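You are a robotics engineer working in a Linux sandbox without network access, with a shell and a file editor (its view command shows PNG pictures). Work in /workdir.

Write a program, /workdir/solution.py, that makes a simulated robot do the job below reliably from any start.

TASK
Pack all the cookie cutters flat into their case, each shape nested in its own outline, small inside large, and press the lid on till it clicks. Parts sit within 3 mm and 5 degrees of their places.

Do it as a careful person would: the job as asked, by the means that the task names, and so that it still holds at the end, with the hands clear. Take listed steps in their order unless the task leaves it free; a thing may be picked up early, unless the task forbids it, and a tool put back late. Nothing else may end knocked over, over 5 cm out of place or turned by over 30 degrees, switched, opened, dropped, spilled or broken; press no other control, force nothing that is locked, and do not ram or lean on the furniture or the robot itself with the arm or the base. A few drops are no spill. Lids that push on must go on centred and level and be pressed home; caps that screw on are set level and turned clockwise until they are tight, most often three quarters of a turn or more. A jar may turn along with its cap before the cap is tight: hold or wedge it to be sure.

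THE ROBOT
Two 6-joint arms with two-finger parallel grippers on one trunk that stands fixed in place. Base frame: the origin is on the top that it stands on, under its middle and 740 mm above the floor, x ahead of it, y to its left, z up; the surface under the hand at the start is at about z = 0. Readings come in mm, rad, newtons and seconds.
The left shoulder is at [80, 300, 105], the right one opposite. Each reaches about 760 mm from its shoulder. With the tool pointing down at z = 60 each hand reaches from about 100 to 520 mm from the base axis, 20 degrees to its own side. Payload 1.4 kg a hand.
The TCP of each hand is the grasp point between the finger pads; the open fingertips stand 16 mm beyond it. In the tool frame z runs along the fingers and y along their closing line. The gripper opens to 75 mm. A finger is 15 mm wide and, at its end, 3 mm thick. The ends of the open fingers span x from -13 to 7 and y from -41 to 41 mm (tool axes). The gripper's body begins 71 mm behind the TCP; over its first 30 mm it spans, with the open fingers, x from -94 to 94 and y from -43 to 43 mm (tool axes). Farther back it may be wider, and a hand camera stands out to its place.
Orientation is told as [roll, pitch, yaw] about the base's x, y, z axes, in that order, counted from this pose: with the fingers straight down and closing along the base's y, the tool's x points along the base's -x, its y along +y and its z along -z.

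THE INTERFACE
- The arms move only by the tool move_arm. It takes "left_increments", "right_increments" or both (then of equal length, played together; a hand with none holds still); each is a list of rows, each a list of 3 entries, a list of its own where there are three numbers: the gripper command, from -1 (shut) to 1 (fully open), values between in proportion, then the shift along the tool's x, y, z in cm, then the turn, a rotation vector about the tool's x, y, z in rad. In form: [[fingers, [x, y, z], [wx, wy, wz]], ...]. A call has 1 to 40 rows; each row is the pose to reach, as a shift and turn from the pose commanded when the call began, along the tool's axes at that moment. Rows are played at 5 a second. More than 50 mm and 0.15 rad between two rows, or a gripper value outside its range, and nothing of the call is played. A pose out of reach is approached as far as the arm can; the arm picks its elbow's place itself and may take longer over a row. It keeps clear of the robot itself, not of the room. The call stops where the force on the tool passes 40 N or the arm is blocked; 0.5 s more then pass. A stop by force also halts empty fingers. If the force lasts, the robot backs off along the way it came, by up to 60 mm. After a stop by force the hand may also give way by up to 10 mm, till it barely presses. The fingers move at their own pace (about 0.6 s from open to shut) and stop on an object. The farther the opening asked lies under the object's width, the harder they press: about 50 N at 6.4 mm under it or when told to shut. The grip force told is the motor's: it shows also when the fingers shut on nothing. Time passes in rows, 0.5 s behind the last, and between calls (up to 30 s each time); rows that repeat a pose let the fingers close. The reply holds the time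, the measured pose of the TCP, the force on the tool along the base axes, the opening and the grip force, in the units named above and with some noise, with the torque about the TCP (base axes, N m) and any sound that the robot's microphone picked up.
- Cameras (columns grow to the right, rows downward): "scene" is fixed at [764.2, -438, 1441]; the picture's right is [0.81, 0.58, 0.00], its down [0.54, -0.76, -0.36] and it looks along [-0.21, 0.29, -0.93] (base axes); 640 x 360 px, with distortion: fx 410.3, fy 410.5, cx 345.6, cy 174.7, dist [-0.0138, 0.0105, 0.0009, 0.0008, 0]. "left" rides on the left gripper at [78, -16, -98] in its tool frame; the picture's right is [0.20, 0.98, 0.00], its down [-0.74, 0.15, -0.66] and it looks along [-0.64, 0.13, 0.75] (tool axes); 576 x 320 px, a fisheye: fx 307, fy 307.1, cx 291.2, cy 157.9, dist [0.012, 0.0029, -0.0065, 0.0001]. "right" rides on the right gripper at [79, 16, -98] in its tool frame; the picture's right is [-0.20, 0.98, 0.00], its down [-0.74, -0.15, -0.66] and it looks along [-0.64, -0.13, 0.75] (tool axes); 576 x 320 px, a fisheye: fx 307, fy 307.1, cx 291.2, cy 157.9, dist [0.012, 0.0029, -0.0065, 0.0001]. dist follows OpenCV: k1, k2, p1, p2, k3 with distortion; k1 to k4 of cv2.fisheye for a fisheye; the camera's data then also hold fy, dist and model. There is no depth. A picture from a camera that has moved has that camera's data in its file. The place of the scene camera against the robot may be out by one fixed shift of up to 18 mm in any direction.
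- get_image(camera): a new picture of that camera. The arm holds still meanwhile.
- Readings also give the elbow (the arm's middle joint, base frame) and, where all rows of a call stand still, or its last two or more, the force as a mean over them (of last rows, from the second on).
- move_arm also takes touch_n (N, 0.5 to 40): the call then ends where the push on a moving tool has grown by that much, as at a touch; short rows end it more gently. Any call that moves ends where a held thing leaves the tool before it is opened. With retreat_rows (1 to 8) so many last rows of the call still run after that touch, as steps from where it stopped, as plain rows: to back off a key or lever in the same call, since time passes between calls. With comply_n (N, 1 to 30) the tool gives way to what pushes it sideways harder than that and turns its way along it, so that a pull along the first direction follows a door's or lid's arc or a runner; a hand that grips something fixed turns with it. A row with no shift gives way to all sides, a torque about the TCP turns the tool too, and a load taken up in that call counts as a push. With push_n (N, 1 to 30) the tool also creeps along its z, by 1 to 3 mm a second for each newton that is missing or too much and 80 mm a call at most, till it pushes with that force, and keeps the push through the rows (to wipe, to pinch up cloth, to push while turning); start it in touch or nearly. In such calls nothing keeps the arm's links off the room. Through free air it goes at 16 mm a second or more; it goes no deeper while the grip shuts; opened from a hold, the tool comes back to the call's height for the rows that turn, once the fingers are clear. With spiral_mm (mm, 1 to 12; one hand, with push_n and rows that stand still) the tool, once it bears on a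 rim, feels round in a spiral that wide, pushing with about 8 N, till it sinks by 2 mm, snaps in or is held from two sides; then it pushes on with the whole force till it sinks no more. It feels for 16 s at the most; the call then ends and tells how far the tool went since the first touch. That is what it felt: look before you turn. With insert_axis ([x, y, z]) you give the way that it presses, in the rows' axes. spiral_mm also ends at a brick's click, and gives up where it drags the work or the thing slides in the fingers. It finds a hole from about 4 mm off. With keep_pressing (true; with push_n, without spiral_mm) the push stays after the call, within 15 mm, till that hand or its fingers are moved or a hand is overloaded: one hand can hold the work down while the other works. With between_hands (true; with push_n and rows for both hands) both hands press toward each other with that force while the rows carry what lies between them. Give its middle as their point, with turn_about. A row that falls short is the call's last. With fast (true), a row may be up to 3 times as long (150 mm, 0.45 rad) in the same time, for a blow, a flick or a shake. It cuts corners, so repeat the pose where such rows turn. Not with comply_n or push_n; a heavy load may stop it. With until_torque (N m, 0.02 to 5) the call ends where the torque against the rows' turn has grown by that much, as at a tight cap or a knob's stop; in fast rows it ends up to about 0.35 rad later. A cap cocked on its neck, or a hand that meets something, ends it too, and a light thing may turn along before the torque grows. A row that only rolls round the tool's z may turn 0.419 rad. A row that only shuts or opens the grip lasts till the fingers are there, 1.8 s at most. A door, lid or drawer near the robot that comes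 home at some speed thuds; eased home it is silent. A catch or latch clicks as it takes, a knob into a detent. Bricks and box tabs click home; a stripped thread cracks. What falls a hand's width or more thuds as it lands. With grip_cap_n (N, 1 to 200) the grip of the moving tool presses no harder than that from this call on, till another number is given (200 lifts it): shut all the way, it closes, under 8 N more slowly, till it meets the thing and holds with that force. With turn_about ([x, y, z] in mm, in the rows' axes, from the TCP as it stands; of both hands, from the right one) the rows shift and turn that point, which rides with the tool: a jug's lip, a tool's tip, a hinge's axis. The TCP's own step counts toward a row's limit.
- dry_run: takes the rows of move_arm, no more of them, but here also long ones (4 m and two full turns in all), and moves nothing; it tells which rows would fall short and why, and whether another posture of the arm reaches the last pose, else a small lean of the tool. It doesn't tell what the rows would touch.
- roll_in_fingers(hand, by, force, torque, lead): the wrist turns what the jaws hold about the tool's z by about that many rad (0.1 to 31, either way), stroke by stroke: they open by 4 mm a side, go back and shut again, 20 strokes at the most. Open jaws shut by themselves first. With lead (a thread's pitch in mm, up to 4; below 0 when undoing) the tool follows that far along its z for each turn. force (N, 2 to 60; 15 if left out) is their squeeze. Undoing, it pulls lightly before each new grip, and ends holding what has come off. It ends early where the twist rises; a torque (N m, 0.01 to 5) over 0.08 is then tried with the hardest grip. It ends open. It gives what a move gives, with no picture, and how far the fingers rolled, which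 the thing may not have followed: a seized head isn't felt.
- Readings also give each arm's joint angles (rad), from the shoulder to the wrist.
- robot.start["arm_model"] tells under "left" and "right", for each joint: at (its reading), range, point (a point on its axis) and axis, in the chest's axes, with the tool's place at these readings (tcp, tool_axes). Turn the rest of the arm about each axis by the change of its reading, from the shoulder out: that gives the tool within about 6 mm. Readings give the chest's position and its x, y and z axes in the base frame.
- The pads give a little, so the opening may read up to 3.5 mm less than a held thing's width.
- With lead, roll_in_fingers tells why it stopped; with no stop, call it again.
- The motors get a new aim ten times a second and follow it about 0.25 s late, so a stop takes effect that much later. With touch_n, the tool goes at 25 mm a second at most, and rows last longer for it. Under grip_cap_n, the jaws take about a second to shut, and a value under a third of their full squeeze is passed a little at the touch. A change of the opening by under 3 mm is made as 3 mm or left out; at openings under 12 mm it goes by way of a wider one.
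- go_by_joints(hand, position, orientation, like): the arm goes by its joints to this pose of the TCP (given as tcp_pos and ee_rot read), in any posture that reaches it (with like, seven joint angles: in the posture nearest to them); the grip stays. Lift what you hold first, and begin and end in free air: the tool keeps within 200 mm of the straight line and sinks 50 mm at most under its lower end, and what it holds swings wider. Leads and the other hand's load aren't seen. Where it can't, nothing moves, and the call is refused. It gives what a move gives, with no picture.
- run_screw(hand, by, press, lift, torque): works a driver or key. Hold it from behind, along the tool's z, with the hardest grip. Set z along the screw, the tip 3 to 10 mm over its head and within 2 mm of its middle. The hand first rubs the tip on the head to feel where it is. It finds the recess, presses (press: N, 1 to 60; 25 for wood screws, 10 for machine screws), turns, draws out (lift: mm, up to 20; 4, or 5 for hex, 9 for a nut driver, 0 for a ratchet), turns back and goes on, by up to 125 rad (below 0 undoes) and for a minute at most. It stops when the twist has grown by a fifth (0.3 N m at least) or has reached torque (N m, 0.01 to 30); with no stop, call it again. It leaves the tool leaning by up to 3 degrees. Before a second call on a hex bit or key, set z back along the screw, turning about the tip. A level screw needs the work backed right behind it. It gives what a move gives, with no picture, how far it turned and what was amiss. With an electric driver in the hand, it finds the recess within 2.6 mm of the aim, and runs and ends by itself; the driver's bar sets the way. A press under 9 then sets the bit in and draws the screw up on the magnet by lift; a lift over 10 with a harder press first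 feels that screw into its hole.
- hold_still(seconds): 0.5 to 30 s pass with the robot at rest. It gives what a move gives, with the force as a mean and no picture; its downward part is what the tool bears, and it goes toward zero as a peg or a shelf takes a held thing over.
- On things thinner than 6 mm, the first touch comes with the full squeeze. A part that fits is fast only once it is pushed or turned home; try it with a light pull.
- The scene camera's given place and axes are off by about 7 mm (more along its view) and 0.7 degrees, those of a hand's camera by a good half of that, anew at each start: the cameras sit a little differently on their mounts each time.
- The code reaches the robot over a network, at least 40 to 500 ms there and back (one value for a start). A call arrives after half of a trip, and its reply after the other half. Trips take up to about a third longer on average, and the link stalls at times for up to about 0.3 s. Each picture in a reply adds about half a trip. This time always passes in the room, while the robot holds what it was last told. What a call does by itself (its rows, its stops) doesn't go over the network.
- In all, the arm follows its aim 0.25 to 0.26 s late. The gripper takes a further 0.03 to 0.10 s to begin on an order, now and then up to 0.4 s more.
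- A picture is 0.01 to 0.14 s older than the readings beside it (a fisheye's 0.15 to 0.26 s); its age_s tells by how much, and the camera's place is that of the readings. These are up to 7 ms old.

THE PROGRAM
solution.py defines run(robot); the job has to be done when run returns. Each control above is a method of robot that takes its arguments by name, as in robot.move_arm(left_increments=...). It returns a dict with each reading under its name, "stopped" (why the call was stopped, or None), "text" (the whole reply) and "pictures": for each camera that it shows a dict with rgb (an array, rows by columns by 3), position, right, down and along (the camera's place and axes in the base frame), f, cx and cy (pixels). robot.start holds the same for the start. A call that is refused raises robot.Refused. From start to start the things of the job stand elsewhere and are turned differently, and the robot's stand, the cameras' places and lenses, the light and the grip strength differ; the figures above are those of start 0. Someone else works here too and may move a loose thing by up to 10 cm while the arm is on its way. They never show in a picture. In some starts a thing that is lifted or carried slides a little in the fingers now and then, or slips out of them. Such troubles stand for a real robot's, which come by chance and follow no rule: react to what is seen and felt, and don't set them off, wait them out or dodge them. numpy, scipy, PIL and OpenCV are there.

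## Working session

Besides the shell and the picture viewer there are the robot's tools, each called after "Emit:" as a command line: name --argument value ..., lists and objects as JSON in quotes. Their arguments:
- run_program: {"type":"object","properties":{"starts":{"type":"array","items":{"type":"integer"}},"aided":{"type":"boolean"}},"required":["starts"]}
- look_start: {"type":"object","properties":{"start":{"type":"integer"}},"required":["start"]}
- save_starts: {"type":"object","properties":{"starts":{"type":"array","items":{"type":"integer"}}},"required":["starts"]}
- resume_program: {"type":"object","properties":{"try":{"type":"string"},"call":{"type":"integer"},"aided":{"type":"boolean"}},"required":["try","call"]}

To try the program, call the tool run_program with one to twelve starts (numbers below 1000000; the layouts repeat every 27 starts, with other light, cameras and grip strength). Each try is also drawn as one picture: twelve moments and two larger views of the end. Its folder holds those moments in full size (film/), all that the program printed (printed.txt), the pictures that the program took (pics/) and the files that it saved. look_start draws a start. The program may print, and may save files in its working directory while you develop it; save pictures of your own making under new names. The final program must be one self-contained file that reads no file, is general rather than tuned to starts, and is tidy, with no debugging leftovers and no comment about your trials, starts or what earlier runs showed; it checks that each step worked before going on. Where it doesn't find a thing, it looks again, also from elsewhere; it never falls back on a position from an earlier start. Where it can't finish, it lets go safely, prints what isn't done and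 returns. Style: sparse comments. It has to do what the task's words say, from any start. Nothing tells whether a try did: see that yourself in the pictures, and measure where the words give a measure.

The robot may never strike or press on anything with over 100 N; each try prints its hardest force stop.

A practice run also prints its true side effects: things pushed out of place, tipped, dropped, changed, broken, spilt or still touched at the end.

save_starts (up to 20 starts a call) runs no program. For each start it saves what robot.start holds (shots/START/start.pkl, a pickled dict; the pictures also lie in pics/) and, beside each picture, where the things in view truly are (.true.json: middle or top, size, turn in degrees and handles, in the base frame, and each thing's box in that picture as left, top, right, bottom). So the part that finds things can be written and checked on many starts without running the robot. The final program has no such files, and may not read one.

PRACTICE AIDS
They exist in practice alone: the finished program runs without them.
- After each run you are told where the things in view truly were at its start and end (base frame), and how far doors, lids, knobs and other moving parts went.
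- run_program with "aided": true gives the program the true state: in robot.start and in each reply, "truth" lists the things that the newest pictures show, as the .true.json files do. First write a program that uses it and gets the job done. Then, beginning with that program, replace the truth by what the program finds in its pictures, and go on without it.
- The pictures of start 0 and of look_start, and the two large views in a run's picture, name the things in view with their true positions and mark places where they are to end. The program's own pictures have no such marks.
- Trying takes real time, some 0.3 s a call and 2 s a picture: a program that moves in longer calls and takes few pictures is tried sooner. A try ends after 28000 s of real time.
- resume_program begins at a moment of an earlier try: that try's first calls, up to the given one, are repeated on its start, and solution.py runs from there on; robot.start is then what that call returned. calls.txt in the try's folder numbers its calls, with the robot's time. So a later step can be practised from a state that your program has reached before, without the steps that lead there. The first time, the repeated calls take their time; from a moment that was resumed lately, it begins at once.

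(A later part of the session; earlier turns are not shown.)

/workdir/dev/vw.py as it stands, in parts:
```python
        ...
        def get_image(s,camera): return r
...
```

```bash
cd /workdir; cat src/50_arm.py; cat dev/harness.py dev/m1.py
```

```text
class Joints:
    """Drives an arm by its joint angles, allowing for the friction and the play of its gears."""

    PLAY = np.array([2.6, 0, 0, 0, 0, 0]) / 1000
    GAIN = np.array([.6, .8, 1.1, .45, .4, .6])
    STICK = np.array([[5, 23, 15, 12, 14, 16], [5, 29, 24, 11, 14, 16]]) / 1000
    SCATTER = np.array([2.5, 3., 2.8, 1.2, 1.5, 2.5]) / 1000
    STIFFNESS = np.array([80, 80, 80, 12, 10, 10]) * 1000

    def __init__(self, robot, side):
        self.robot, self.side, self.chain = robot, side, Chain(robot.start, side)
        self.drag = np.array([[4, 14, 9, 9, 8, 8], [4, 17, 17, 9, 8, 8]]) / 1000
        self.stick = self.STICK.copy()
        self.opening, self.q, self.heard = 75., np.zeros(6), ''
        self.read(robot.start)
        self.aim, self.sure = self.motor, False

    def read(self, reply):
        q = np.array(reply[self.side + '_joint angles'])[[0, 1, 3, 4, 5, 6]] - [0, 0, 0, 0, PI / 2, 0]
        if self.side == 'left':
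            q *= [-1, 1, 1, 1, -1, -1]
        weight = np.array([10, 10, 10, 1500, 1500, 1500])
        J = self.chain.jacobian(q) * weight[:, None]
        miss = twist(inv(self.chain.forward(q)) @ read_pose(reply, self.side)) * weight
        self.motor = q + np.linalg.solve(J.T @ J + 2000 ** 2 * np.eye(6), J.T @ miss)
        self.q = np.clip(self.q, self.motor - self.PLAY, self.motor + self.PLAY)
        self.width = reply[self.side + '_finger_gap']
        self.heard += ' '.join(line for line in reply.get('text', '').splitlines() if 'heard' in line)
        self.reply = reply

    def balls(self, q):
        """Centres and radii of balls that enclose the arm."""
        hand = apply(self.chain.forward(q), [[-35, 0, -95], [0, 0, 0], [80, 0, -105]])
        line = np.vstack([self.chain.base * [1, 1, 0], self.chain.base, self.chain.joints(q), hand])
        line = np.c_[line, (35, 40, 42, 40, 45, 60, 40, 30)]
        return (line[:-1] + np.linspace(0, 1, 7)[:, None, None] * np.diff(line, axis=0)).reshape(-1, 4)

    def jump(self, q):
        """Goes to joint angles by the robot's own way. This absolute order makes the commanded pose known."""
        T = self.chain.forward(q)
        angles = Rotation.from_matrix((T @ DOWN)[:3, :3]).as_euler('xyz')
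        try:
            self.read(self.robot.go_by_joints(hand=self.side, position=T[:3, 3].tolist(), orientation=angles.tolist(),
                                              like=list(self.reply[self.side + '_joint angles'])))
        except self.robot.Refused:
            log('ANCHOR refused')  #D
            return
        self.aim, self.sure = (self.motor, False) if self.reply['stopped'] else (q, True)

    def anchor(self):
        self.jump(np.clip(self.motor, self.chain.low + [.03, .03, .05, .03, .03, .03], self.chain.high - .03))
        self.doubt_friction(.01)

    def doubt_friction(self, limit):
        """Forgets what a touch may have added to the learned friction."""
        self.stick = np.clip(self.stick, self.STICK - limit, self.STICK + limit)

    def rows(self, path):
        back, rows, turn = inv(self.chain.forward(self.aim)), [], np.zeros(3)
        for q in path:
            d = twist(back @ self.chain.forward(q))
            turn = min(d[3:], d[3:] - 2 * PI * unit(d[3:]), key=lambda w: norm(w - turn))
            rows.append([self.opening / 37.5 - 1, (d[:3] / 10).tolist(), turn.tolist()])
        return {self.side + '_increments': rows}

    def objection(self, path):
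        """What the robot has against a path: None, or 'way', or 'end' if its last pose is at fault."""
        orders = self.in_range(self.orders(path, 38.)[0])
        text = self.robot.dry_run(**self.rows(orders[::-((len(orders) - 1) // 40 + 1)][::-1]))['text']
        log('dry', text[:200], quiet=True) if 'short' in text else 0  #D
        return None if 'short' not in text else 'end' if 'no clear posture' in text else 'way'

    def in_range(self, path):
        return np.clip(path, self.chain.low + .002, self.chain.high - .002)

    def play(self, path, **options):
        """Plays joint angles as rows and tells whether they ran to their end."""
        for k in range(0, len(path), 24):
            part = self.in_range(path[k:k + 24])
            self.read(self.robot.move_arm(**self.rows(part), **options))
            self.aim = part[-1]
            if self.reply['stopped'] or 'out of reach' in self.reply['text'] or 'short' in self.reply['text']:
                log('STOP', self.reply['text'].split('_elbow')[-1].replace('\n', ' ')[:400])  #D
                self.aim, self.sure = self.motor, False
                return False
        return True

    def grip(self, opening, **options):
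        self.opening = min(opening, 75.)
        self.play([self.aim], **options)

    def spaced(self, path, step, careful=True):
        """The path after its first point, cut into rows of at most step mm."""
        fine = [a + (b - a) * k / 4 for a, b in zip(path, path[1:]) for k in range(4)] + path[-1:]
        poses = [self.chain.forward(q) for q in fine]
        sizes = [max(np.multiply(gap(A, B), (1, 330))) for A, B in zip(poses, poses[1:])]
        # Quick moves of a stretched arm read as a large force.
        sizes = np.maximum(sizes, [np.abs(b - a)[1:3].max() * 300 / max(a[2] - FOREARM_BEND, .15) * careful
                                   for a, b in zip(fine, fine[1:])])
        length = np.r_[0, np.cumsum(sizes) + 1e-6 * np.arange(1, len(fine))]
        marks = np.linspace(0, length[-1], int(length[-1] / step) + 2)[1:]
        return list(np.array([np.interp(marks, length, column) for column in np.array(fine).T]).T)

    def friction(self, table, way, q):
        """How far an order has to lead each joint that goes that way. The shoulder's friction grows with its load."""
        return way * table[(way < 0).astype(int), range(6)] * [1, 1.25 * self.chain.loads(q)[0] + .25, 1, 1, 1, 1]

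    def orders(self, path, step):
        """Rows that lead each joint along a path by its friction, with the joints' last ways and changes."""
        link, way, legs = self.q, np.zeros(6), [[self.aim]]
        for q in path:
            change = q - link
            if (change * way < -.002)[1:3].any():  # a heavy joint has to arrive before it turns back
                legs.append(legs[-1][-1:])
            way = np.where(np.abs(change) > .002, np.sign(change), way)
            link = np.where(np.abs(change) > .002, q, link)
            legs[-1].append(q + self.friction(self.drag, way, q) + way * self.PLAY)
        return [q for leg in legs for q in self.spaced(leg, step) + leg[-1:] * 2], way, change

    def follow(self, path, step=38., free=True, **options):
        """Runs through joint angles and, in free air, learns the joints' friction from where they stop."""
        orders, way, change = self.orders(path, step)
        self.q = self.q - 10 * way
        done = self.play(orders, **options)
        log('follow', (self.q - path[-1]) * 1000, way.astype(int), quiet=True)  #D
        if done and free:
            short = (path[-1] - self.q) * way * (np.abs(change) > .008)
            self.drag[(way < 0).astype(int), range(6)] += np.clip(.3 * short, -.003, .003)
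        return done

    def pressed(self, q, force):
        """The order that makes the tool bear down with that force where it rests at q."""
        return q - force * self.chain.jacobian(q)[:3].T @ self.chain.forward(q)[2, :3] / self.STIFFNESS

    def nudge(self, change, free=True):
        """Shifts joints by small angles with one pulse just past their static friction."""
        before, sign, way, joint = self.motor, np.sign(change), (change < 0).astype(int), np.arange(6)
        turn = np.where(change != 0, self.q + change + sign * self.PLAY - before, 0)
        peak, end = before + self.friction(self.stick, sign, before) + turn / self.GAIN, before + turn
        if not self.play(self.spaced([self.aim, peak], 46., False) + self.spaced([peak, end], 46., False) + [end]):
            raise Trouble('the arm was stopped')
        short = (end - self.motor) * sign * free
        log('nudge', turn * 1000, (self.motor - before) * 1000, self.stick[way, joint] * abs(sign) * 1000, quiet=True)  #D
        self.stick[way, joint] = np.clip(self.stick[way, joint] + np.clip(.6 * short / self.GAIN, -.006, .005), 0, .06)

    def best_nudge(self, J, miss):
        """The joint shifts that best undo a weighted miss, given that each shift scatters."""
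        best, least, size = np.zeros(6), dot(miss, miss), dot(J.T, J.T)
        for used in itertools.product((False, True), repeat=6):
            used = np.array(used)
            if used.any() and not (used[2] and self.q[2] < FOREARM_BEND + .45):  # a stretched elbow jumps
                A, change = J[:, used], np.zeros(6)
                change[used] = np.linalg.solve(A.T @ A + np.diag(.012 * size[used] + 1), A.T @ miss)
                cost = norm(J @ change - miss) ** 2 + dot(size, used * self.SCATTER ** 2 + .012 * change ** 2)
                if cost < least:
                    best, least = change, cost
        return best


FINGER = np.array([[16, -7.1, 5.5, 2.1], [-15.2, -30, 8, 6.2], [-49.8, -47, 8.3, 20.5], [-63.7, -64, 9.7, 24]])


def finger_solids(side, width):
    """A finger as three wedges, in the tool's frame."""
    cuts = np.array([[[x, side * (width / 2 + .8 + y), z] for x in (back, front) for y in (0, thick)]
                     for z, back, front, thick in FINGER])
    return np.concatenate([cuts[:-1], cuts[1:]], axis=1)


class Arm(Joints):
    """An arm that learns from its camera how its true pose differs from the readings.

    The state of the Kalman filter: joint offsets (6), sag under load (3), the
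    camera's seat (6), and x, y, yaw of the case (3) and of one other thing (3).
    """

    SLOT = {'case': slice(15, 18), 'thing': slice(18, 21)}

    def __init__(self, robot, side):
        super().__init__(robot, side)
        self.state = np.r_[np.zeros(6), .018, -.03, .03, np.zeros(12)]
        self.cover = np.diag(np.r_[.002, [.04] * 5, .012, .025, .03, [4.] * 3, [.007] * 3, [1e3] * 6] ** 2)
        self.seat, self.seated = pose((79, 16 if side == 'right' else -16, -98)), False
        self.last_look = self.q

    def offsets(self, q, state):
        return state[:6] + np.r_[0, state[6:9] * (self.chain.loads(q) - [.6, .35, 0]), 0, 0]

    def tool(self, q=None, state=None):
        q, state = self.q if q is None else q, self.state if state is None else state
        return self.chain.forward(q + self.offsets(q, state))

    def mount(self, state=None):
        state = self.state if state is None else state
        return pose(state[9:12], state[12:15]) @ self.seat

    def camera(self):
        return self.tool() @ self.mount()

    def angles(self, T):
        """The readings at which the tool truly has pose T."""
        q = self.chain.inverse(T)
        return q - self.offsets(q - self.state[:6], self.state)

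    def margin(self, T):
        """How far the joints stay from their ends at pose T, both truly and as they read."""
        return min(self.chain.margin(self.angles(T)), (self.chain.inverse(T)[2] - FOREARM_BEND - .1) / 2)

    def loosen(self):
        """Allows for a change of the joints' offsets, as under a new load."""
        self.cover[:6, :6] += np.diag([.002, .008, .008, .012, .008, .008]) ** 2

    def look(self, empty):
        """A picture of the hand's camera, with the gripper marked as blocking it."""
        view = View(self.robot.get_image(camera=self.side)['pictures'][self.side])
        if not self.seated:
            self.seat, self.seated = inv(read_pose(self.reply, self.side)) @ view.told, True
        moved, self.last_look = np.abs(self.q - self.last_look).sum(), self.q
        self.cover[:12, :12] += np.diag([.002] * 6 + [0] * 3 + [.25] * 3) ** 2 * moved
        if empty and self.width > 12:
            for side in (-1, 1):
                self.find_fingertip(view, finger_solids(side, self.width))
        solids = np.vstack([finger_solids(side, self.width) for side in (-1, 1)])
        mask = view.paint(apply(inv(self.mount()), solids))
        mask[PALM_ROW + 3:, 100:480] = 1
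        view.blocked = cv2.dilate(mask, np.ones((7, 7), np.uint8)).astype(np.float32)
        view.mount, view.slot = self.mount(), (self.width / 2 + 2) * (self.width > 28)
        return view

    def correct(self, predict, noise, gate):
        """One iterated Kalman step; predict gives the miss for a state."""
        state = self.state
        for _ in range(3):
            miss = predict(state)
            J = np.array([predict(state + 1e-5 * e) - miss for e in np.eye(len(state))]).T / 1e-5
            S = J @ self.cover @ J.T + noise(J)
            miss = miss + J @ (self.state - state)
            K = np.linalg.solve(S, J @ self.cover).T
            state = self.state - K @ miss
        if miss @ np.linalg.solve(S, miss) > gate ** 2:
            return False
        self.state, self.cover = state, self.cover - K @ S @ K.T
        return True

    def find_fingertip(self, view, solids):
        """Learns the camera's seat, which changes a little with the posture, from where a fingertip shows."""
        def pixel(state):
            return view.pixel(apply(inv(self.mount(state)), solids[0, :4].mean(0)))

        tip = pixel(self.state)
        u, v = (tip - [20, 16]).astype(int)
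        shape = view.paint(apply(inv(self.mount()), solids), (u, v), (40, 44), 8).astype(np.float32)
        shape = cv2.GaussianBlur(cv2.resize(shape, (40, 44), interpolation=cv2.INTER_AREA), (0, 0), .7)
        window = cv2.GaussianBlur(view.rgb[v - 26:v + 70, u - 26:u + 66].max(2), (0, 0), .7)
        edge, slope = np.dstack(np.gradient(-shape)), np.dstack(np.gradient(window))
        slope /= np.sqrt(cv2.dilate(dot(slope, slope), np.ones((5, 5))) + 9)[..., None]
        score = cv2.matchTemplate(slope, edge, cv2.TM_CCORR) * norm(edge).max() / dot(edge, edge).sum()
        _, best, _, at = cv2.minMaxLoc(cv2.resize(score, None, fx=10, fy=10, interpolation=cv2.INTER_CUBIC))
        seen = tip + (np.array(at) + .5) / 10 - 26.5
        took = best > .92 and self.correct(lambda state: pixel(state) - seen, lambda J: np.eye(2) * .7 ** 2, 4)  #D
        log('tip', best, seen - tip, took, self.state[9:12], quiet=True)  #D
        return  #D
        if best > .92:
            self.correct(lambda state: pixel(state) - seen, lambda J: np.eye(2) * .7 ** 2, 4)

    def place_of(self, slot, state=None):
        return flat(*(self.state if state is None else state)[self.SLOT[slot]])

    def learn(self, slot, fit, fresh=False):
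        """Takes in the sight of a thing that stands flat on the table, and tells where it is."""
        def miss(state):
            return twist(inv(fit.place) @ inv(self.tool(self.q, state) @ self.mount(state)) @ self.place_of(slot, state))

        def noise(J):
            play = J[:, :6] * np.array([3, 1, 1, 1.5, 2, 2]) / 1000
            floor = np.array([.3, .3, .6, .006, .006, .004]) ** 2
            return 3 * np.linalg.inv(fit.information) + np.diag(floor) + play @ play.T

        part = self.SLOT[slot]
        self.cover[part, part] += np.diag([1, 1, .02]) ** 2 * (slot == 'thing')
        if fresh or not self.correct(miss, noise, 6):
            T = self.camera() @ fit.place
            self.state[part] = T[0, 3], T[1, 3], yaw_of(T)
            self.cover[part] = self.cover[:, part] = 0
            self.cover[part, part] = np.diag([100., 100., .3]) ** 2
            self.correct(miss, noise, 6)
        return self.place_of(slot)

    def miss(self, point, goal, q=None):
        """How a frame that rides on the tool lies off a goal, along and about the goal's axes."""
        return twist(inv(goal) @ self.tool(q) @ point)

    def turns_for(self, point, goal, shift):
        """The turns of the base, the shoulder and the wrist that shift such a frame along the goal's axes."""
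        joints = np.array([BY_BASE, BY_SHOULDER, BY_WRIST])
        J = np.array([self.miss(point, goal, self.q + 1e-5 * e) - self.miss(point, goal) for e in joints]).T / 1e-5
        return np.linalg.solve(J[:3], shift) @ joints

    def trim(self, point, goal, tolerance, tries=4):
        """Nudges on till the readings have the frame within the tolerance of the goal."""
        for _ in range(tries):
            now = self.miss(point, goal)
            if norm(now / tolerance) < 1:
                break
            J = np.array([self.miss(point, goal, self.q + 1e-5 * e) - now for e in np.eye(6)]).T / 1e-5
            now[2] = np.clip(now[2], -7, 7)
            change = self.best_nudge(J / np.c_[tolerance], -now / tolerance)
            if not change.any():
                break
            self.nudge(change * min(1, .04 / np.abs(change).max()))

    def shoulder_turn(self, T, drop):
        """The change of the joints that lowers pose T by the shoulder. Near the arm's foot the wrist keeps the way steep."""
        reach = norm(T[:2, 3] - self.chain.base[:2]) - SHOULDER
        if reach < 240:
            return self.turns_for(inv(self.tool()) @ T, pose(T[:3, 3]), (0, 0, -drop)) * (BY_SHOULDER + BY_WRIST)
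        return BY_SHOULDER * drop / reach

    def swung(self, T, rise):
        return self.tool(self.q - self.shoulder_turn(T, rise)) @ inv(self.tool()) @ T

    def sink(self, point, goal):
        """Brings a frame to the goal's height by the shoulder, in short steps, unless it is pushed aside."""
        start, way = self.q, self.shoulder_turn(goal, 1.)
        self.doubt_friction(.005)
        for attempt in range(6):
            miss, on_course = self.miss(point, goal), start + way * (self.q - start)[1] / way[1]
            if abs(miss[2]) < 1.2 or miss[2] > 0 and norm((miss - self.miss(point, goal, on_course))[:2]) > 1.5:
                break
            self.nudge(way * min(miss[2], 3. if way[3] else 4.) + (on_course - self.q) * (way != 0), free=attempt == 0)


import pickle, time, traceback
LOG=[]; LIMIT=900
class Spy:
    def __init__(s,robot): s.r=robot; s.start=robot.start; s.Refused=robot.Refused
    def __getattr__(s,name):
        def f(**kw):
            t=time.time()
            if len(LOG)>LIMIT: raise RuntimeError('call limit')
            try: r=getattr(s.r,name)(**kw)
            except s.Refused as e: LOG.append(dict(call=name,kw=kw,refused=str(e))); raise
            k=dict(r)
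            if 'pictures' in k: k['pictures']={c:dict(p,rgb=cv2.imencode('.png',np.asarray(p['rgb']))[1]) for c,p in k['pictures'].items()}
            LOG.append(dict(call=name,kw=kw,r=k,dt=time.time()-t))
            if name=='get_image': log('#%d'%len(LOG),kw['camera'])
            return r
        return f
real_run=run
def run(robot):
    t=time.time()
    try: dev_main(Spy(robot))
    except Exception: log(traceback.format_exc()); print(traceback.format_exc()[-200:])
    finally:
        print('calls',len(LOG),'real',round(time.time()-t))
        if True:
            pickle.dump((robot.start,LOG),open('log.pkl','wb')); open('log.txt','w').write('\n'.join(LINES))
LIMIT=1600
def dev_main(robot): real_run(robot)
```

```bash
cd /workdir; cat > dev/sheet.py <<'E'
"""sheet.py RUN out a b [cols]: contact sheet of the saved pictures numbered a..b (hand cameras only unless 'all')"""
import sys,glob,os,cv2,numpy as np
run,out,a,b=sys.argv[1:5]; cols=int(sys.argv[5]) if len(sys.argv)>5 else 3
fs=sorted((int(os.path.basename(f).split('_')[0]),f) for f in glob.glob(f'/workdir/runs/{run}/pics/*.png'))
fs=[(n,f) for n,f in fs if int(a)<=n<=int(b) and ('scene' not in f or 'all' in sys.argv)]
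w=1728//cols; h=w*320//576; ims=[]
for n,f in fs:
    im=cv2.resize(cv2.imread(f),(w,h),interpolation=cv2.INTER_AREA); cv2.putText(im,str(n),(5,20),0,.7,(255,255,255),2); ims.append(im)
while len(ims)%cols: ims.append(ims[0]*0)
cv2.imwrite(out,np.vstack([np.hstack(ims[k:k+cols]) for k in range(0,len(ims),cols)])); print(len(fs))
E
python3 dev/sheet.py 052_start275 /tmp/a.png 40 150 4
```

```text
27
```

View /tmp/a.png

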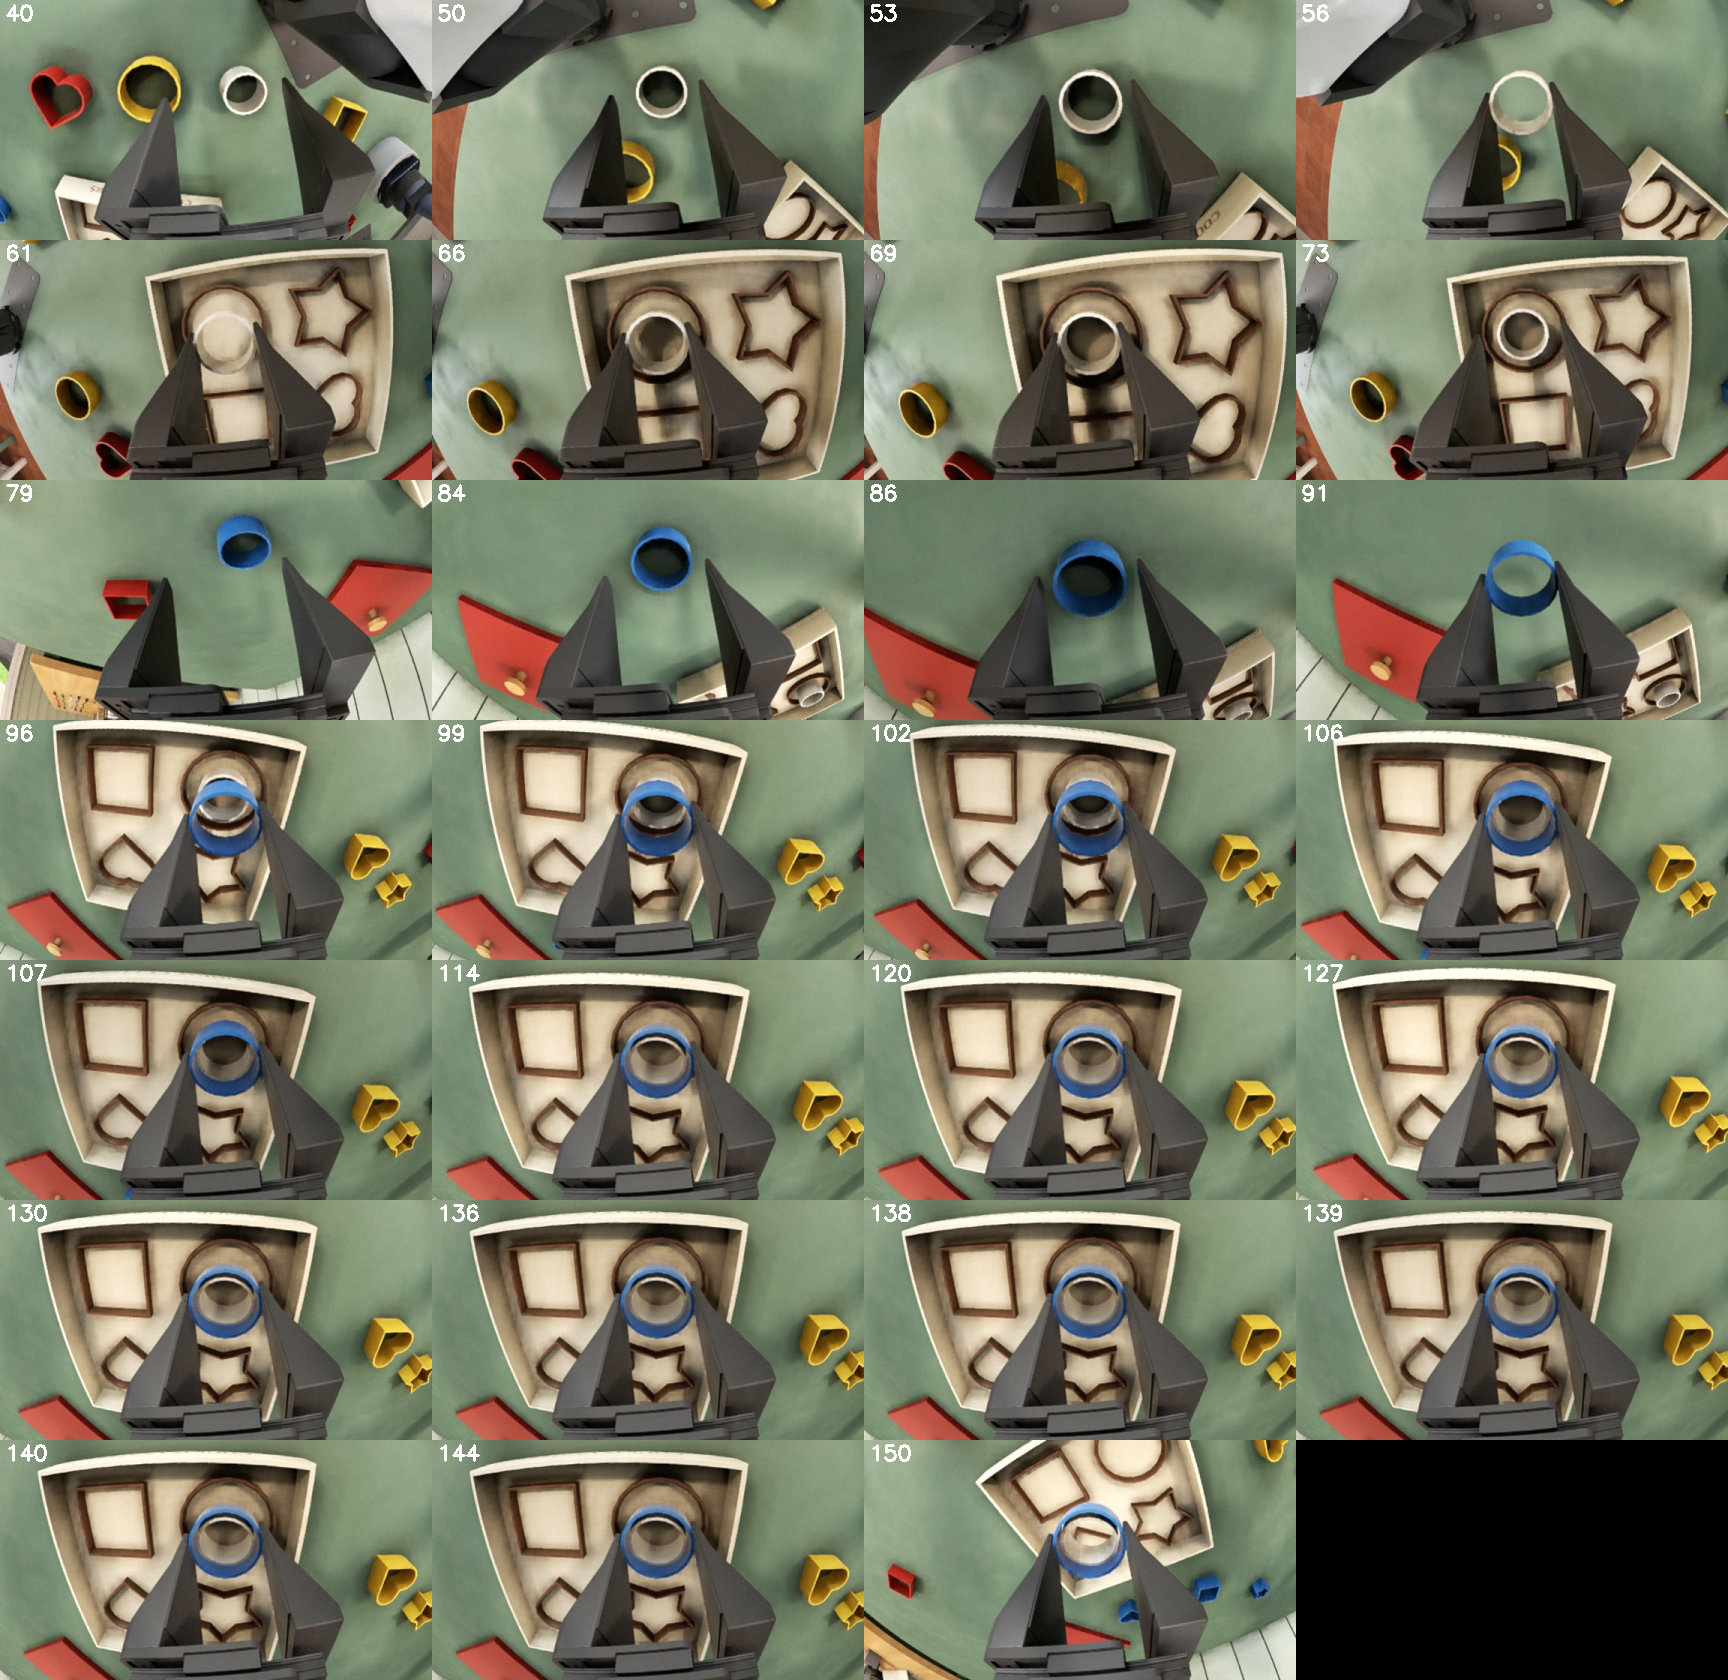

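```bash
cd /workdir; cat > dev/zoom.py <<'E'
"""zoom.py RUN out n...: enlarged middles of saved hand pictures"""
import sys,glob,cv2,numpy as np
run,out=sys.argv[1:3]; ims=[]
for n in sys.argv[3:]:
    f=[f for f in glob.glob(f'/workdir/runs/{run}/pics/{int(n):03d}_*.png') if 'scene' not in f][0]
    im=cv2.resize(cv2.imread(f)[40:200,205:405],None,fx=2.5,fy=2.5,interpolation=cv2.INTER_CUBIC); cv2.putText(im,n,(5,20),0,.7,(255,255,255),2); ims.append(im)
while len(ims)%3: ims.append(ims[0]*0)
cv2.imwrite(out,np.vstack([np.hstack(ims[k:k+3]) for k in range(0,len(ims),3)]))
E
python3 dev/zoom.py 052_start275 /tmp/a.png 96 99 102 106 107 114; cat runs/052_start275/pics/107_right.json | head -c 900; echo; cat src/30_view.py
```

```text
{"position": [265.2, -177.5, 165.7], "right": [-0.7547, 0.6558, 0.0197], "down": [0.5823, 0.6557, 0.4807], "along": [0.3024, 0.3743, -0.8767], "f": 307.0, "cx": 291.2, "cy": 157.9, "fy": 307.1, "dist": [0.012, 0.0029, -0.0065, 0.0001], "model": "fisheye", "age_s": 0.196}
# ---------------------------------------------------------------- pictures

BLUR, PALM_ROW = 1.15, 270


class View:
    """A picture with its camera. Poses of things are told in the camera's frame."""

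    def __init__(self, picture):
        self.rgb = np.asarray(picture['rgb'], np.float32)
        self.size = np.array(self.rgb.shape[1::-1])
        self.focal = np.array([picture['f'], picture.get('fy', picture['f'])])
        self.centre = np.array([picture['cx'], picture['cy']])
        self.dist = np.r_[picture.get('dist', []), np.zeros(5)]
        self.fisheye = picture.get('model') == 'fisheye'
        u, _, vt = np.linalg.svd(np.array([picture[k] for k in ('right', 'down', 'along')]).T)
        self.told = pose(picture['position'])
        self.told[:3, :3] = u @ vt
        self.blocked = np.zeros(self.rgb.shape[:2], np.float32)
        self.mount, self.slot = np.eye(4), 0.

    def pixel(self, X):
        k = self.dist
        if self.fisheye:
            r = norm(X[..., :2]) + 1e-9
            a = np.arctan2(r, X[..., 2])
            s = np.minimum(a * a, 2.)
            a = a * (1 + s * (k[0] + s * (k[1] + s * (k[2] + s * k[3]))))
            return X[..., :2] * (a / r)[..., None] * self.focal + self.centre
        x, y = X[..., 0] / X[..., 2], X[..., 1] / X[..., 2]
        s = x * x + y * y
        g = 1 + s * (k[0] + s * (k[1] + s * k[4]))
        return np.stack([x * g + 2 * k[2] * x * y + k[3] * (s + 2 * x * x),
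                         y * g + 2 * k[3] * x * y + k[2] * (s + 2 * y * y)], -1) * self.focal + self.centre

    def ray(self, uv):
        m = (np.asarray(uv, float) - self.centre) / self.focal
        for _ in range(6):
            r = norm(m)[..., None] + 1e-9
            X = np.concatenate([m * np.sin(r) / r, np.cos(r)] if self.fisheye else [m, r * 0 + 1], -1)
            m = m + (uv - self.pixel(X)) / self.focal
        return unit(X)

    def on_plane(self, camera, uv, z):
        d = self.ray(uv) @ camera[:3, :3].T
        return camera[:3, 3] + d * (z - camera[2, 3]) / np.minimum(d[..., 2:], -1e-3)

    def inside(self, uv, margin=0):
        return ((uv > margin) & (uv < self.size - 1 - margin)).all(-1)

    def paint(self, solids, corner=(0, 0), size=None, zoom=1):
        """Mask of convex solids, each given by its corners."""
        mask = np.zeros(np.array(self.size if size is None else size)[::-1] * zoom, np.uint8)
        for uv in ((self.pixel(np.asarray(solids)) - corner + .5) * zoom - .5) * 16:
            cv2.fillConvexPoly(mask, cv2.convexHull(uv.round().astype(np.int32)), 1, cv2.LINE_8, 4)
        return mask

    def samples(self, body, T, others=()):
        """The body's edge samples in open view: numbers, pixels and outward normals."""
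        i, out = body.visible(inv(T)[:3, 3])
        X = apply(T, body.points[i])
        uv = self.pixel(X)
        n = unit(self.pixel(X + .1 * body.tangent[i] @ T[:3, :3].T) - uv)[:, ::-1] * [1, -1]
        out = out @ T[:3, :3].T
        n *= np.sign(dot(self.pixel(X + .1 * out) - uv, n))[:, None]
        ok = self.inside(uv, 4)
        between_fingers = (np.abs(apply(self.mount, X)[:, 1]) < self.slot) & (uv[:, 1] < PALM_ROW)
        ok[ok] = between_fingers[ok] | (self.blocked[tuple(uv[ok, ::-1].round().astype(int).T)] == 0)
        for other, place in others:
            back = inv(place)
            for side in (-1.3, 1.3):
                ok[ok] = ~other.hides(back[:3, 3], apply(back, (X + side * out)[ok]), .99)
        return i[ok], uv[ok], n[ok]

    def edges(self, body, T, reach, others=(), glossy=False):
        """Seeks each sample's edge along its normal, up to reach pixels away."""
        i, uv, n = self.samples(body, T, others)
        if len(i) < 8:
            return i[:0], uv[:0], n[:0], len(i)
        band = body.width[i] > 0
        side = apply(T, body.points[i] + body.face[i] * body.width[i, None] / 2)
        half = np.where(band, np.maximum(np.abs(dot(self.pixel(side) - uv, n)), .9), 0)
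        shifts = np.arange(-reach - .5, reach + .51, .5)
        steps = np.arange(-reach - 7, reach + 7.01, .5)
        line = uv[:, None] + steps[:, None] * n[:, None]
        across = (n[:, ::-1] * [1, -1])[:, None]
        profile = sum(cv2.remap(self.rgb, (line + k * across).astype(np.float32), None, cv2.INTER_CUBIC,
                                borderMode=cv2.BORDER_REPLICATE) for k in (-1, 0, 1)) / 3
        slope = np.gradient(profile, .5, axis=1)
        x = (steps - shifts[:, None]).astype(np.float32)
        outer, inner = (np.exp(-.5 * ((x - h[:, None, None].astype(np.float32)) / BLUR) ** 2) @ slope / 2
                        for h in (half, -half))
        overlap = np.exp(-(np.maximum(half, .9) / BLUR) ** 2)[:, None]
        power = dot(outer, outer)
        both = (power + dot(inner, inner) - 2 * overlap * dot(outer, inner)) / (1 - overlap ** 2)
        power = np.where(band[:, None], both, power)
        gate = ramp(-dot(outer, body.hue[i][:, None]) / np.sqrt(power + 1), 0, .33)
        if band.any():
            middle = profile[band, 13:-13]
            bright = likeness(middle, body.colour) * middle.max(-1)
            gate[band] = (bright / np.maximum(bright.max(1, keepdims=True), 50)) ** 3
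            if glossy:
                pale, k = profile[band].min(-1), np.arange(13, len(steps) - 13)
                aside = np.minimum(2 * half[band] + 4, 13).astype(int)[:, None]
                glare = pale[:, k] - np.maximum(*(np.take_along_axis(pale, k + way * aside, 1) for way in (-1, 1)))
                gate[band] = np.maximum(gate[band], .8 * ramp(glare, 15, 45) * ramp(pale[:, k], 90, 140))
                if body.colour == 'white':  # it may be darker than what lies behind it
                    gate = np.maximum(gate, .6)
        peak = (power[:, 1:-1] >= power[:, :-2]) & (power[:, 1:-1] > power[:, 2:])
        score = peak * (np.sqrt(power) * gate * np.exp(-.5 * (shifts / reach) ** 2))[:, 1:-1]
        j, k = score.argmax(1) + 1, np.arange(len(i))
        a, b, c = power[k, j - 1], power[k, j], power[k, j + 1]
        shift = shifts[j] + np.clip(.25 * (a - c) / (a - 2 * b + c - 1e-6), -.5, .5)
        ok = score.max(1) > 6
        return i[ok], (uv + shift[:, None] * n)[ok], n[ok], len(i)

    def fit(self, body, T, spread, reaches=(6, 4, 3, 2, 2), others=()):
        """Fits the body's pose to its edges, starting from T, which is good to spread in its own axes."""
        fit = self.fit_edges(body, T, spread, reaches, others, False)
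        if fit.share < .85 and body.width.any():
            glossy = self.fit_edges(body, T, spread, reaches, others, True)
            return glossy if glossy.share > fit.share + .04 else fit
        return fit

    def fit_edges(self, body, T, spread, reaches, others, glossy):
        start, prior = T, np.diag(1 / np.array(spread, float) ** 2)
        for reach in reaches:
            i, uv, n, count = self.edges(body, T, reach, others, glossy)
            if len(i) < 8:
                return Fit(start, 0., 0, prior)
            P = body.points[i]
            for _ in range(3):
                miss = dot(self.pixel(apply(T, P)) - uv, n)
                G = (dot(self.pixel(apply(T, P + .01 * np.eye(3)[:, None])) - uv, n) - miss).T / .01
                J = np.c_[G, np.cross(P, G)]
                weight = 1 / ((reach / 5) ** 2 + miss ** 2) / 2
                H = (J.T * weight) @ J + prior
                d = -np.linalg.solve(H, J.T @ (weight * miss) + prior @ twist(inv(start) @ T))
                T = T @ pose(d[:3], d[3:])
        good = int((np.abs(miss) < .7).sum())
        return Fit(T, good / count, good, H)

    def slide(self, body, T, reach, others=()):
        """T swung about the camera to where the body's outline meets most edges."""
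        i, uv, n = self.samples(body, T, others)
        keep = (body.width[i] == 0) | (dot(inv(T)[:3, 3] - body.points[i], body.face[i]) < 0)
        i, uv, n = i[keep], uv[keep], n[keep]
        span = np.arange(-reach, reach + 1, 2.)
        grid = np.stack(np.meshgrid(span, span), -1).reshape(-1, 2)
        score = np.zeros(len(grid))
        for hue in np.unique(body.hue[i], axis=0):
            k = (body.hue[i] == hue).all(1)
            plane = cv2.GaussianBlur(self.rgb @ -hue.astype(np.float32), (0, 0), 2)
            slope = np.dstack(np.gradient(plane)[::-1]) * (1 - self.blocked[..., None])
            seen = cv2.remap(slope, (uv[k][:, None] + grid).astype(np.float32), None, cv2.INTER_LINEAR)
            score += np.clip(dot(seen, n[k][:, None]), -8, 8).sum(0)
        middle = uv.mean(0) if len(uv) else self.centre
        return pose(turn=np.cross(self.ray(middle), self.ray(middle + grid[score.argmax()]))) @ T

    def guess_cutters(self, camera, level, shapes, near, radius, foot, covers):
        """Shapes and poses whose silhouettes match the level's colour around a point, the best first."""
        scale, half = 1.5, 48
        span = np.arange(-radius // scale - half, radius // scale + half + 1) * scale
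        grid = near + np.stack(np.meshgrid(span, span), -1)
        X = apply(inv(camera), np.dstack([grid, grid[..., 0] * 0 + foot + HEIGHT]))
        uv = self.pixel(X).astype(np.float32)
        shown = self.inside(uv) & (cv2.remap(self.blocked, uv, None, cv2.INTER_NEAREST) == 0) & ~covers(grid)
        ink = (likeness(cv2.remap(self.rgb, uv, None, cv2.INTER_LINEAR), COLOURS[level]) * shown).astype(np.float32)
        balance = np.float32(1.5 * ink - .5 * shown)
        aside = norm(grid - near)[half:-half, half:-half] / radius
        shrink, middle = HEIGHT / (camera[2, 3] - foot), near
        for _ in range(2):
            guesses = []
            for shape in shapes:
                for yaw in np.arange(0, 2 * PI / SYMMETRY[shape] - .01, PI / 12):
                    top = grown(outline_of(shape, level), -1) @ flat(0, 0, yaw)[:2, :2].T
                    rings = [top + s * shrink * (camera[:2, 3] - middle - top) for s in np.linspace(0, 1, 14)]
                    rings = [np.int32((ring / scale + half) * 16) for ring in rings]
                    mask = cv2.polylines(np.zeros((2 * half + 1,) * 2, np.uint8), rings, True, 1, 2, shift=4)
                    halo = np.float32(cv2.dilate(mask, np.ones((11, 11), np.uint8)) - mask)
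                    score = (cv2.matchTemplate(balance, np.float32(mask), cv2.TM_CCORR)
                             - cv2.matchTemplate(ink, halo, cv2.TM_CCORR)) / mask.sum() - .15 * aside
                    at = grid[half:-half, half:-half].reshape(-1, 2)[score.argmax()]
                    guesses.append((score.max(), shape, flat(*at, yaw, foot)))
            guesses.sort(key=lambda guess: -guess[0])
            middle = guesses[0][2][:2, 3]
        return [guess[1:] for guess in guesses if guess[0] > max(.1, guesses[0][0] - .25)]

    def guess_leaning(self, camera, level, shapes, near, radius, foot):
        """The same for a cutter that leans on something or lies on its side, going by its patch of colour."""
        ink, clear = np.uint8(likeness(self.rgb, COLOURS[level]) > .4), np.uint8(self.blocked == 0)
        _, labels, stats, middles = cv2.connectedComponentsWithStats(cv2.dilate(ink, None))
        aside = norm(self.on_plane(camera, middles, foot + HEIGHT)[:, :2] - near) + 1e4 / stats[:, 4]
        aside[0] = radius + 30
        if not aside.argmin():
            return []
        patch, middle, guesses = ink * (labels == aside.argmin()), middles[aside.argmin()], []
        turns = np.vstack([circle(.3, 6), circle(.6, 12), circle(.9, 14), circle(PI / 2, 24)])
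        for shape, turn in itertools.product(shapes, turns):
            P = grown(outline_of(shape, level), -1)
            walls = np.stack([np.c_[np.roll(P, k, 0), np.full(len(P), z)] for k in (0, 1) for z in (0, HEIGHT)], 1)
            for yaw in np.arange(0, 2 * PI / SYMMETRY[shape] - .01, PI / 10):
                T = pose(turn=np.r_[turn, 0]) @ flat(0, 0, yaw, -HEIGHT / 2)
                z, at = foot - apply(T, walls)[..., 2].min(), middle
                for _ in range(2):
                    place = pose(self.on_plane(camera, at, z)) @ T
                    mask = cv2.dilate(self.paint(apply(inv(camera) @ place, walls)), None) & clear
                    sums = cv2.moments(mask)
                    at = at + middle - np.array([sums['m10'], sums['m01']]) / max(sums['m00'], 1)
                guesses.append((np.count_nonzero(mask & patch) / np.count_nonzero(mask | patch), shape, place))
        return [guess[1:] for guess in sorted(guesses, key=lambda guess: -guess[0])]


class Fit:
    def __init__(self, place, share, count, information):
        self.place, self.share, self.count, self.information = place, share, count, information

    def good(self, share=.55, count=30):
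        return self.share >= share and self.count >= count


def best_fit(fits, count=30):
    return max(fits, key=lambda fit: fit.share * (fit.count > count))
```

View /tmp/a.png

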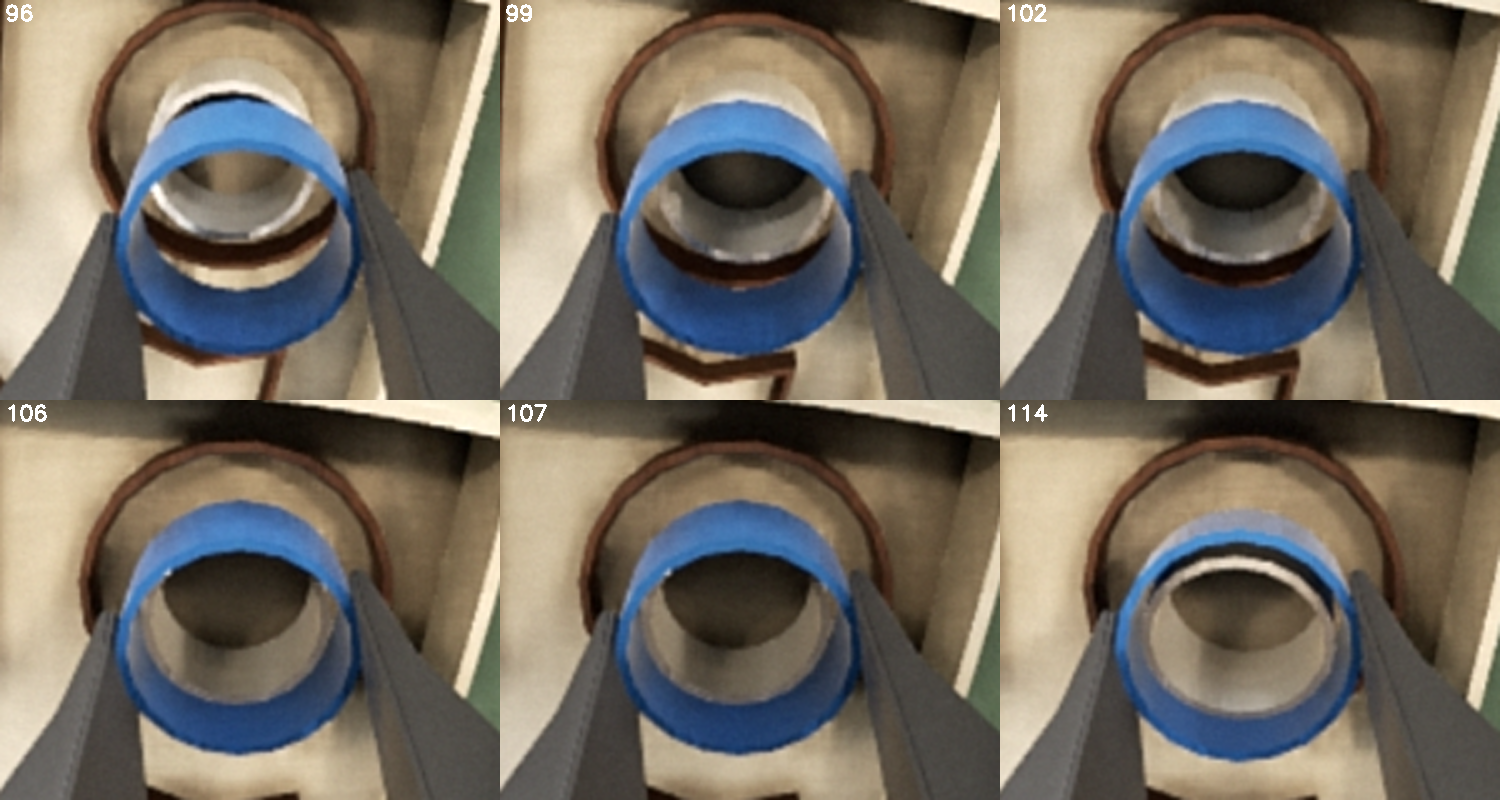

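```bash
cd /workdir; cat > solution.py <<'E'
def run(robot):
    r=robot.start
    print({k:r[k] for k in ('time_s','right_tcp_pos','right_ee_rot','right_force','right_finger_gap','right_grasp_force','right_joint angles')})
    r=robot.get_image(camera='right')
    for t in r['truth']:
        if t['name'] in ('tiny round cutter','small round cutter','cookie cutter case'): print({k:v for k,v in t.items() if k in('name','centre','yaw','tilt','size')})
E
sed -n 85,100p runs/052_start275/calls.txt
```

```text
85 95.9 s move_arm
86 95.9 s get_image
87 97.2 s move_arm
88 98.4 s move_arm
89 99.5 s move_arm
90 99.6 s get_image
91 99.8 s get_image
92 101.0 s move_arm
93 102.2 s move_arm
94 103.3 s move_arm
95 104.5 s move_arm
96 105.7 s move_arm
97 105.7 s get_image
98 107.0 s move_arm
99 108.2 s move_arm
100 109.3 s move_arm
```

Emit:
resume_program --try "052_start275" --call 91 --aided true

```text
start 275: the program ran to its end; ended at 100 s after 1 calls; force stops 0; side effects: cc round small is still touched; picture: runs/053_start275/film.png
truly, at the start (base frame, mm): large star cutter middle [104.0, 96.0, 11.0], turned -38.0 degrees; medium star cutter middle [197.0, 108.0, 11.0], turned -48.0 degrees; small star cutter middle [428.0, 202.0, 11.0], turned -29.0 degrees; large heart cutter middle [293.0, -328.0, 11.0], turned 124.0 degrees; medium heart cutter middle [220.0, 12.0, 11.0], turned 4.0 degrees; small heart cutter middle [535.0, -23.0, 11.0], turned -62.0 degrees; large round cutter middle [380.0, -513.0, 11.0], turned 33.0 degrees; medium round cutter middle [214.0, -285.0, 11.0], turned -39.0 degrees; small round cutter middle [544.0, -289.0, 11.0], turned -28.0 degrees; tiny round cutter middle [146.0, -239.0, 11.0], turned -107.0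 degrees; large square cutter middle [598.0, -428.0, 11.0], turned -106.0 degrees; medium square cutter middle [60.0, -142.0, 11.0], turned 44.0 degrees; small square cutter middle [457.0, 77.0, 11.0], turned 118.0 degrees; cutter case lid middle [721.0, -90.0, 21.0], turned 75.0 degrees; cookie cutter case middle [368.0, -127.0, 18.0], turned -45.0 degrees
truly, at the end (base frame, mm): large star cutter middle [104.0, 96.0, 11.0], turned -38.0 degrees; medium star cutter middle [197.0, 108.0, 11.0], turned -48.0 degrees; small star cutter middle [428.0, 202.0, 11.0], turned -29.0 degrees; large heart cutter middle [293.0, -328.0, 11.0], turned 124.0 degrees; medium heart cutter middle [220.0, 12.0, 11.0], turned 4.0 degrees; small heart cutter middle [535.0, -23.0, 11.0], turned -62.0 degrees; large round cutter middle [380.0, -513.0, 11.0], turned 33.0 degrees; medium round cutter middle [214.0, -285.0, 11.0], turned -39.0 degrees; small round cutter middle [303.0, -128.0, 35.0], turned -75.0 degrees; tiny round cutter middle [304.0, -128.0, 19.0], turned -146.0 degrees; large square cutter middle [598.0, -428.0, 11.0], turned -106.0 degrees; medium square cutter middle [60.0, -142.0, 11.0], turned 44.0 degrees; small square cutter middle [457.0, 77.0, 11.0], turned 118.0 degrees; cutter case lid middle [721.0, -90.0, 21.0], turned 75.0 degrees; cookie cutter case middle [368.0, -127.0, 18.0], turned -45.0 degrees
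{'time_s': 99.8, 'right_tcp_pos': [300.4, -132.5, 53.5], 'right_ee_rot': [0.065, 0.206, 1.068], 'right_force': [0.0, 1.0, 0.7], 'right_finger_gap': 44.9, 'right_grasp_force': 15.1, 'right_joint angles': [0.675, 0.466, 0.0, 1.59, 1.299, 1.588, -0.384]}
{'name': 'small round cutter', 'centre': [303.0, -128.0, 35.0], 'size': [46.0, 46.0, 22.0], 'yaw': -75.0, 'tilt': 1}
{'name': 'tiny round cutter', 'centre': [304.0, -128.0, 19.0], 'size': [39.0, 39.0, 22.0], 'yaw': -146.0, 'tilt': 0}
{'name': 'cookie cutter case', 'centre': [368.0, -127.0, 18.0], 'size': [192.0, 192.0, 35.0], 'yaw': -45.0, 'tilt': 0}
```

Emit:
resume_program --try "052_start275" --call 94 --aided true

```text
start 275: the program ran to its end; ended at 103 s after 1 calls; force stops 0; side effects: cc round small is still touched; picture: runs/054_start275/film.png
truly, at the start (base frame, mm): large star cutter middle [104.0, 96.0, 11.0], turned -38.0 degrees; medium star cutter middle [197.0, 108.0, 11.0], turned -48.0 degrees; small star cutter middle [428.0, 202.0, 11.0], turned -29.0 degrees; large heart cutter middle [293.0, -328.0, 11.0], turned 124.0 degrees; medium heart cutter middle [220.0, 12.0, 11.0], turned 4.0 degrees; small heart cutter middle [535.0, -23.0, 11.0], turned -62.0 degrees; large round cutter middle [380.0, -513.0, 11.0], turned 33.0 degrees; medium round cutter middle [214.0, -285.0, 11.0], turned -39.0 degrees; small round cutter middle [544.0, -289.0, 11.0], turned -28.0 degrees; tiny round cutter middle [146.0, -239.0, 11.0], turned -107.0 degrees; large square cutter middle [598.0, -428.0, 11.0], turned -106.0 degrees; medium square cutter middle [60.0, -142.0, 11.0], turned 44.0 degrees; small square cutter middle [457.0, 77.0, 11.0], turned 118.0 degrees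; cutter case lid middle [721.0, -90.0, 21.0], turned 75.0 degrees; cookie cutter case middle [368.0, -127.0, 18.0], turned -45.0 degrees
truly, at the end (base frame, mm): large star cutter middle [104.0, 96.0, 11.0], turned -38.0 degrees; medium star cutter middle [197.0, 108.0, 11.0], turned -48.0 degrees; small star cutter middle [428.0, 202.0, 11.0], turned -29.0 degrees; large heart cutter middle [293.0, -328.0, 11.0], turned 124.0 degrees; medium heart cutter middle [220.0, 12.0, 11.0], turned 4.0 degrees; small heart cutter middle [535.0, -23.0, 11.0], turned -62.0 degrees; large round cutter middle [380.0, -513.0, 11.0], turned 33.0 degrees; medium round cutter middle [214.0, -285.0, 11.0], turned -39.0 degrees; small round cutter middle [306.0, -127.0, 32.0], turned -75.0 degrees; tiny round cutter middle [306.0, -127.0, 22.0], turned -147.0 degrees; large square cutter middle [598.0, -428.0, 11.0], turned -106.0 degrees; medium square cutter middle [60.0, -142.0, 11.0], turned 44.0 degrees; small square cutter middle [457.0, 77.0, 11.0], turned 118.0 degrees; cutter case lid middle [721.0, -90.0, 21.0], turned 75.0 degrees; cookie cutter case middle [368.0, -127.0, 18.0], turned -45.0 degrees
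{'time_s': 103.3, 'right_tcp_pos': [302.8, -131.2, 50.0], 'right_ee_rot': [0.056, 0.211, 1.059], 'right_force': [-0.3, -0.7, 1.8], 'right_finger_gap': 44.9, 'right_grasp_force': 15.4, 'right_joint angles': [0.677, 0.482, 0.0, 1.583, 1.293, 1.597, -0.375]}
{'name': 'small round cutter', 'centre': [306.0, -127.0, 32.0], 'size': [46.0, 46.0, 22.0], 'yaw': -75.0, 'tilt': 6}
{'name': 'tiny round cutter', 'centre': [306.0, -127.0, 22.0], 'size': [39.0, 39.0, 22.0], 'yaw': -147.0, 'tilt': 10}
{'name': 'cookie cutter case', 'centre': [368.0, -127.0, 18.0], 'size': [192.0, 192.0, 35.0], 'yaw': -45.0, 'tilt': 0}
```

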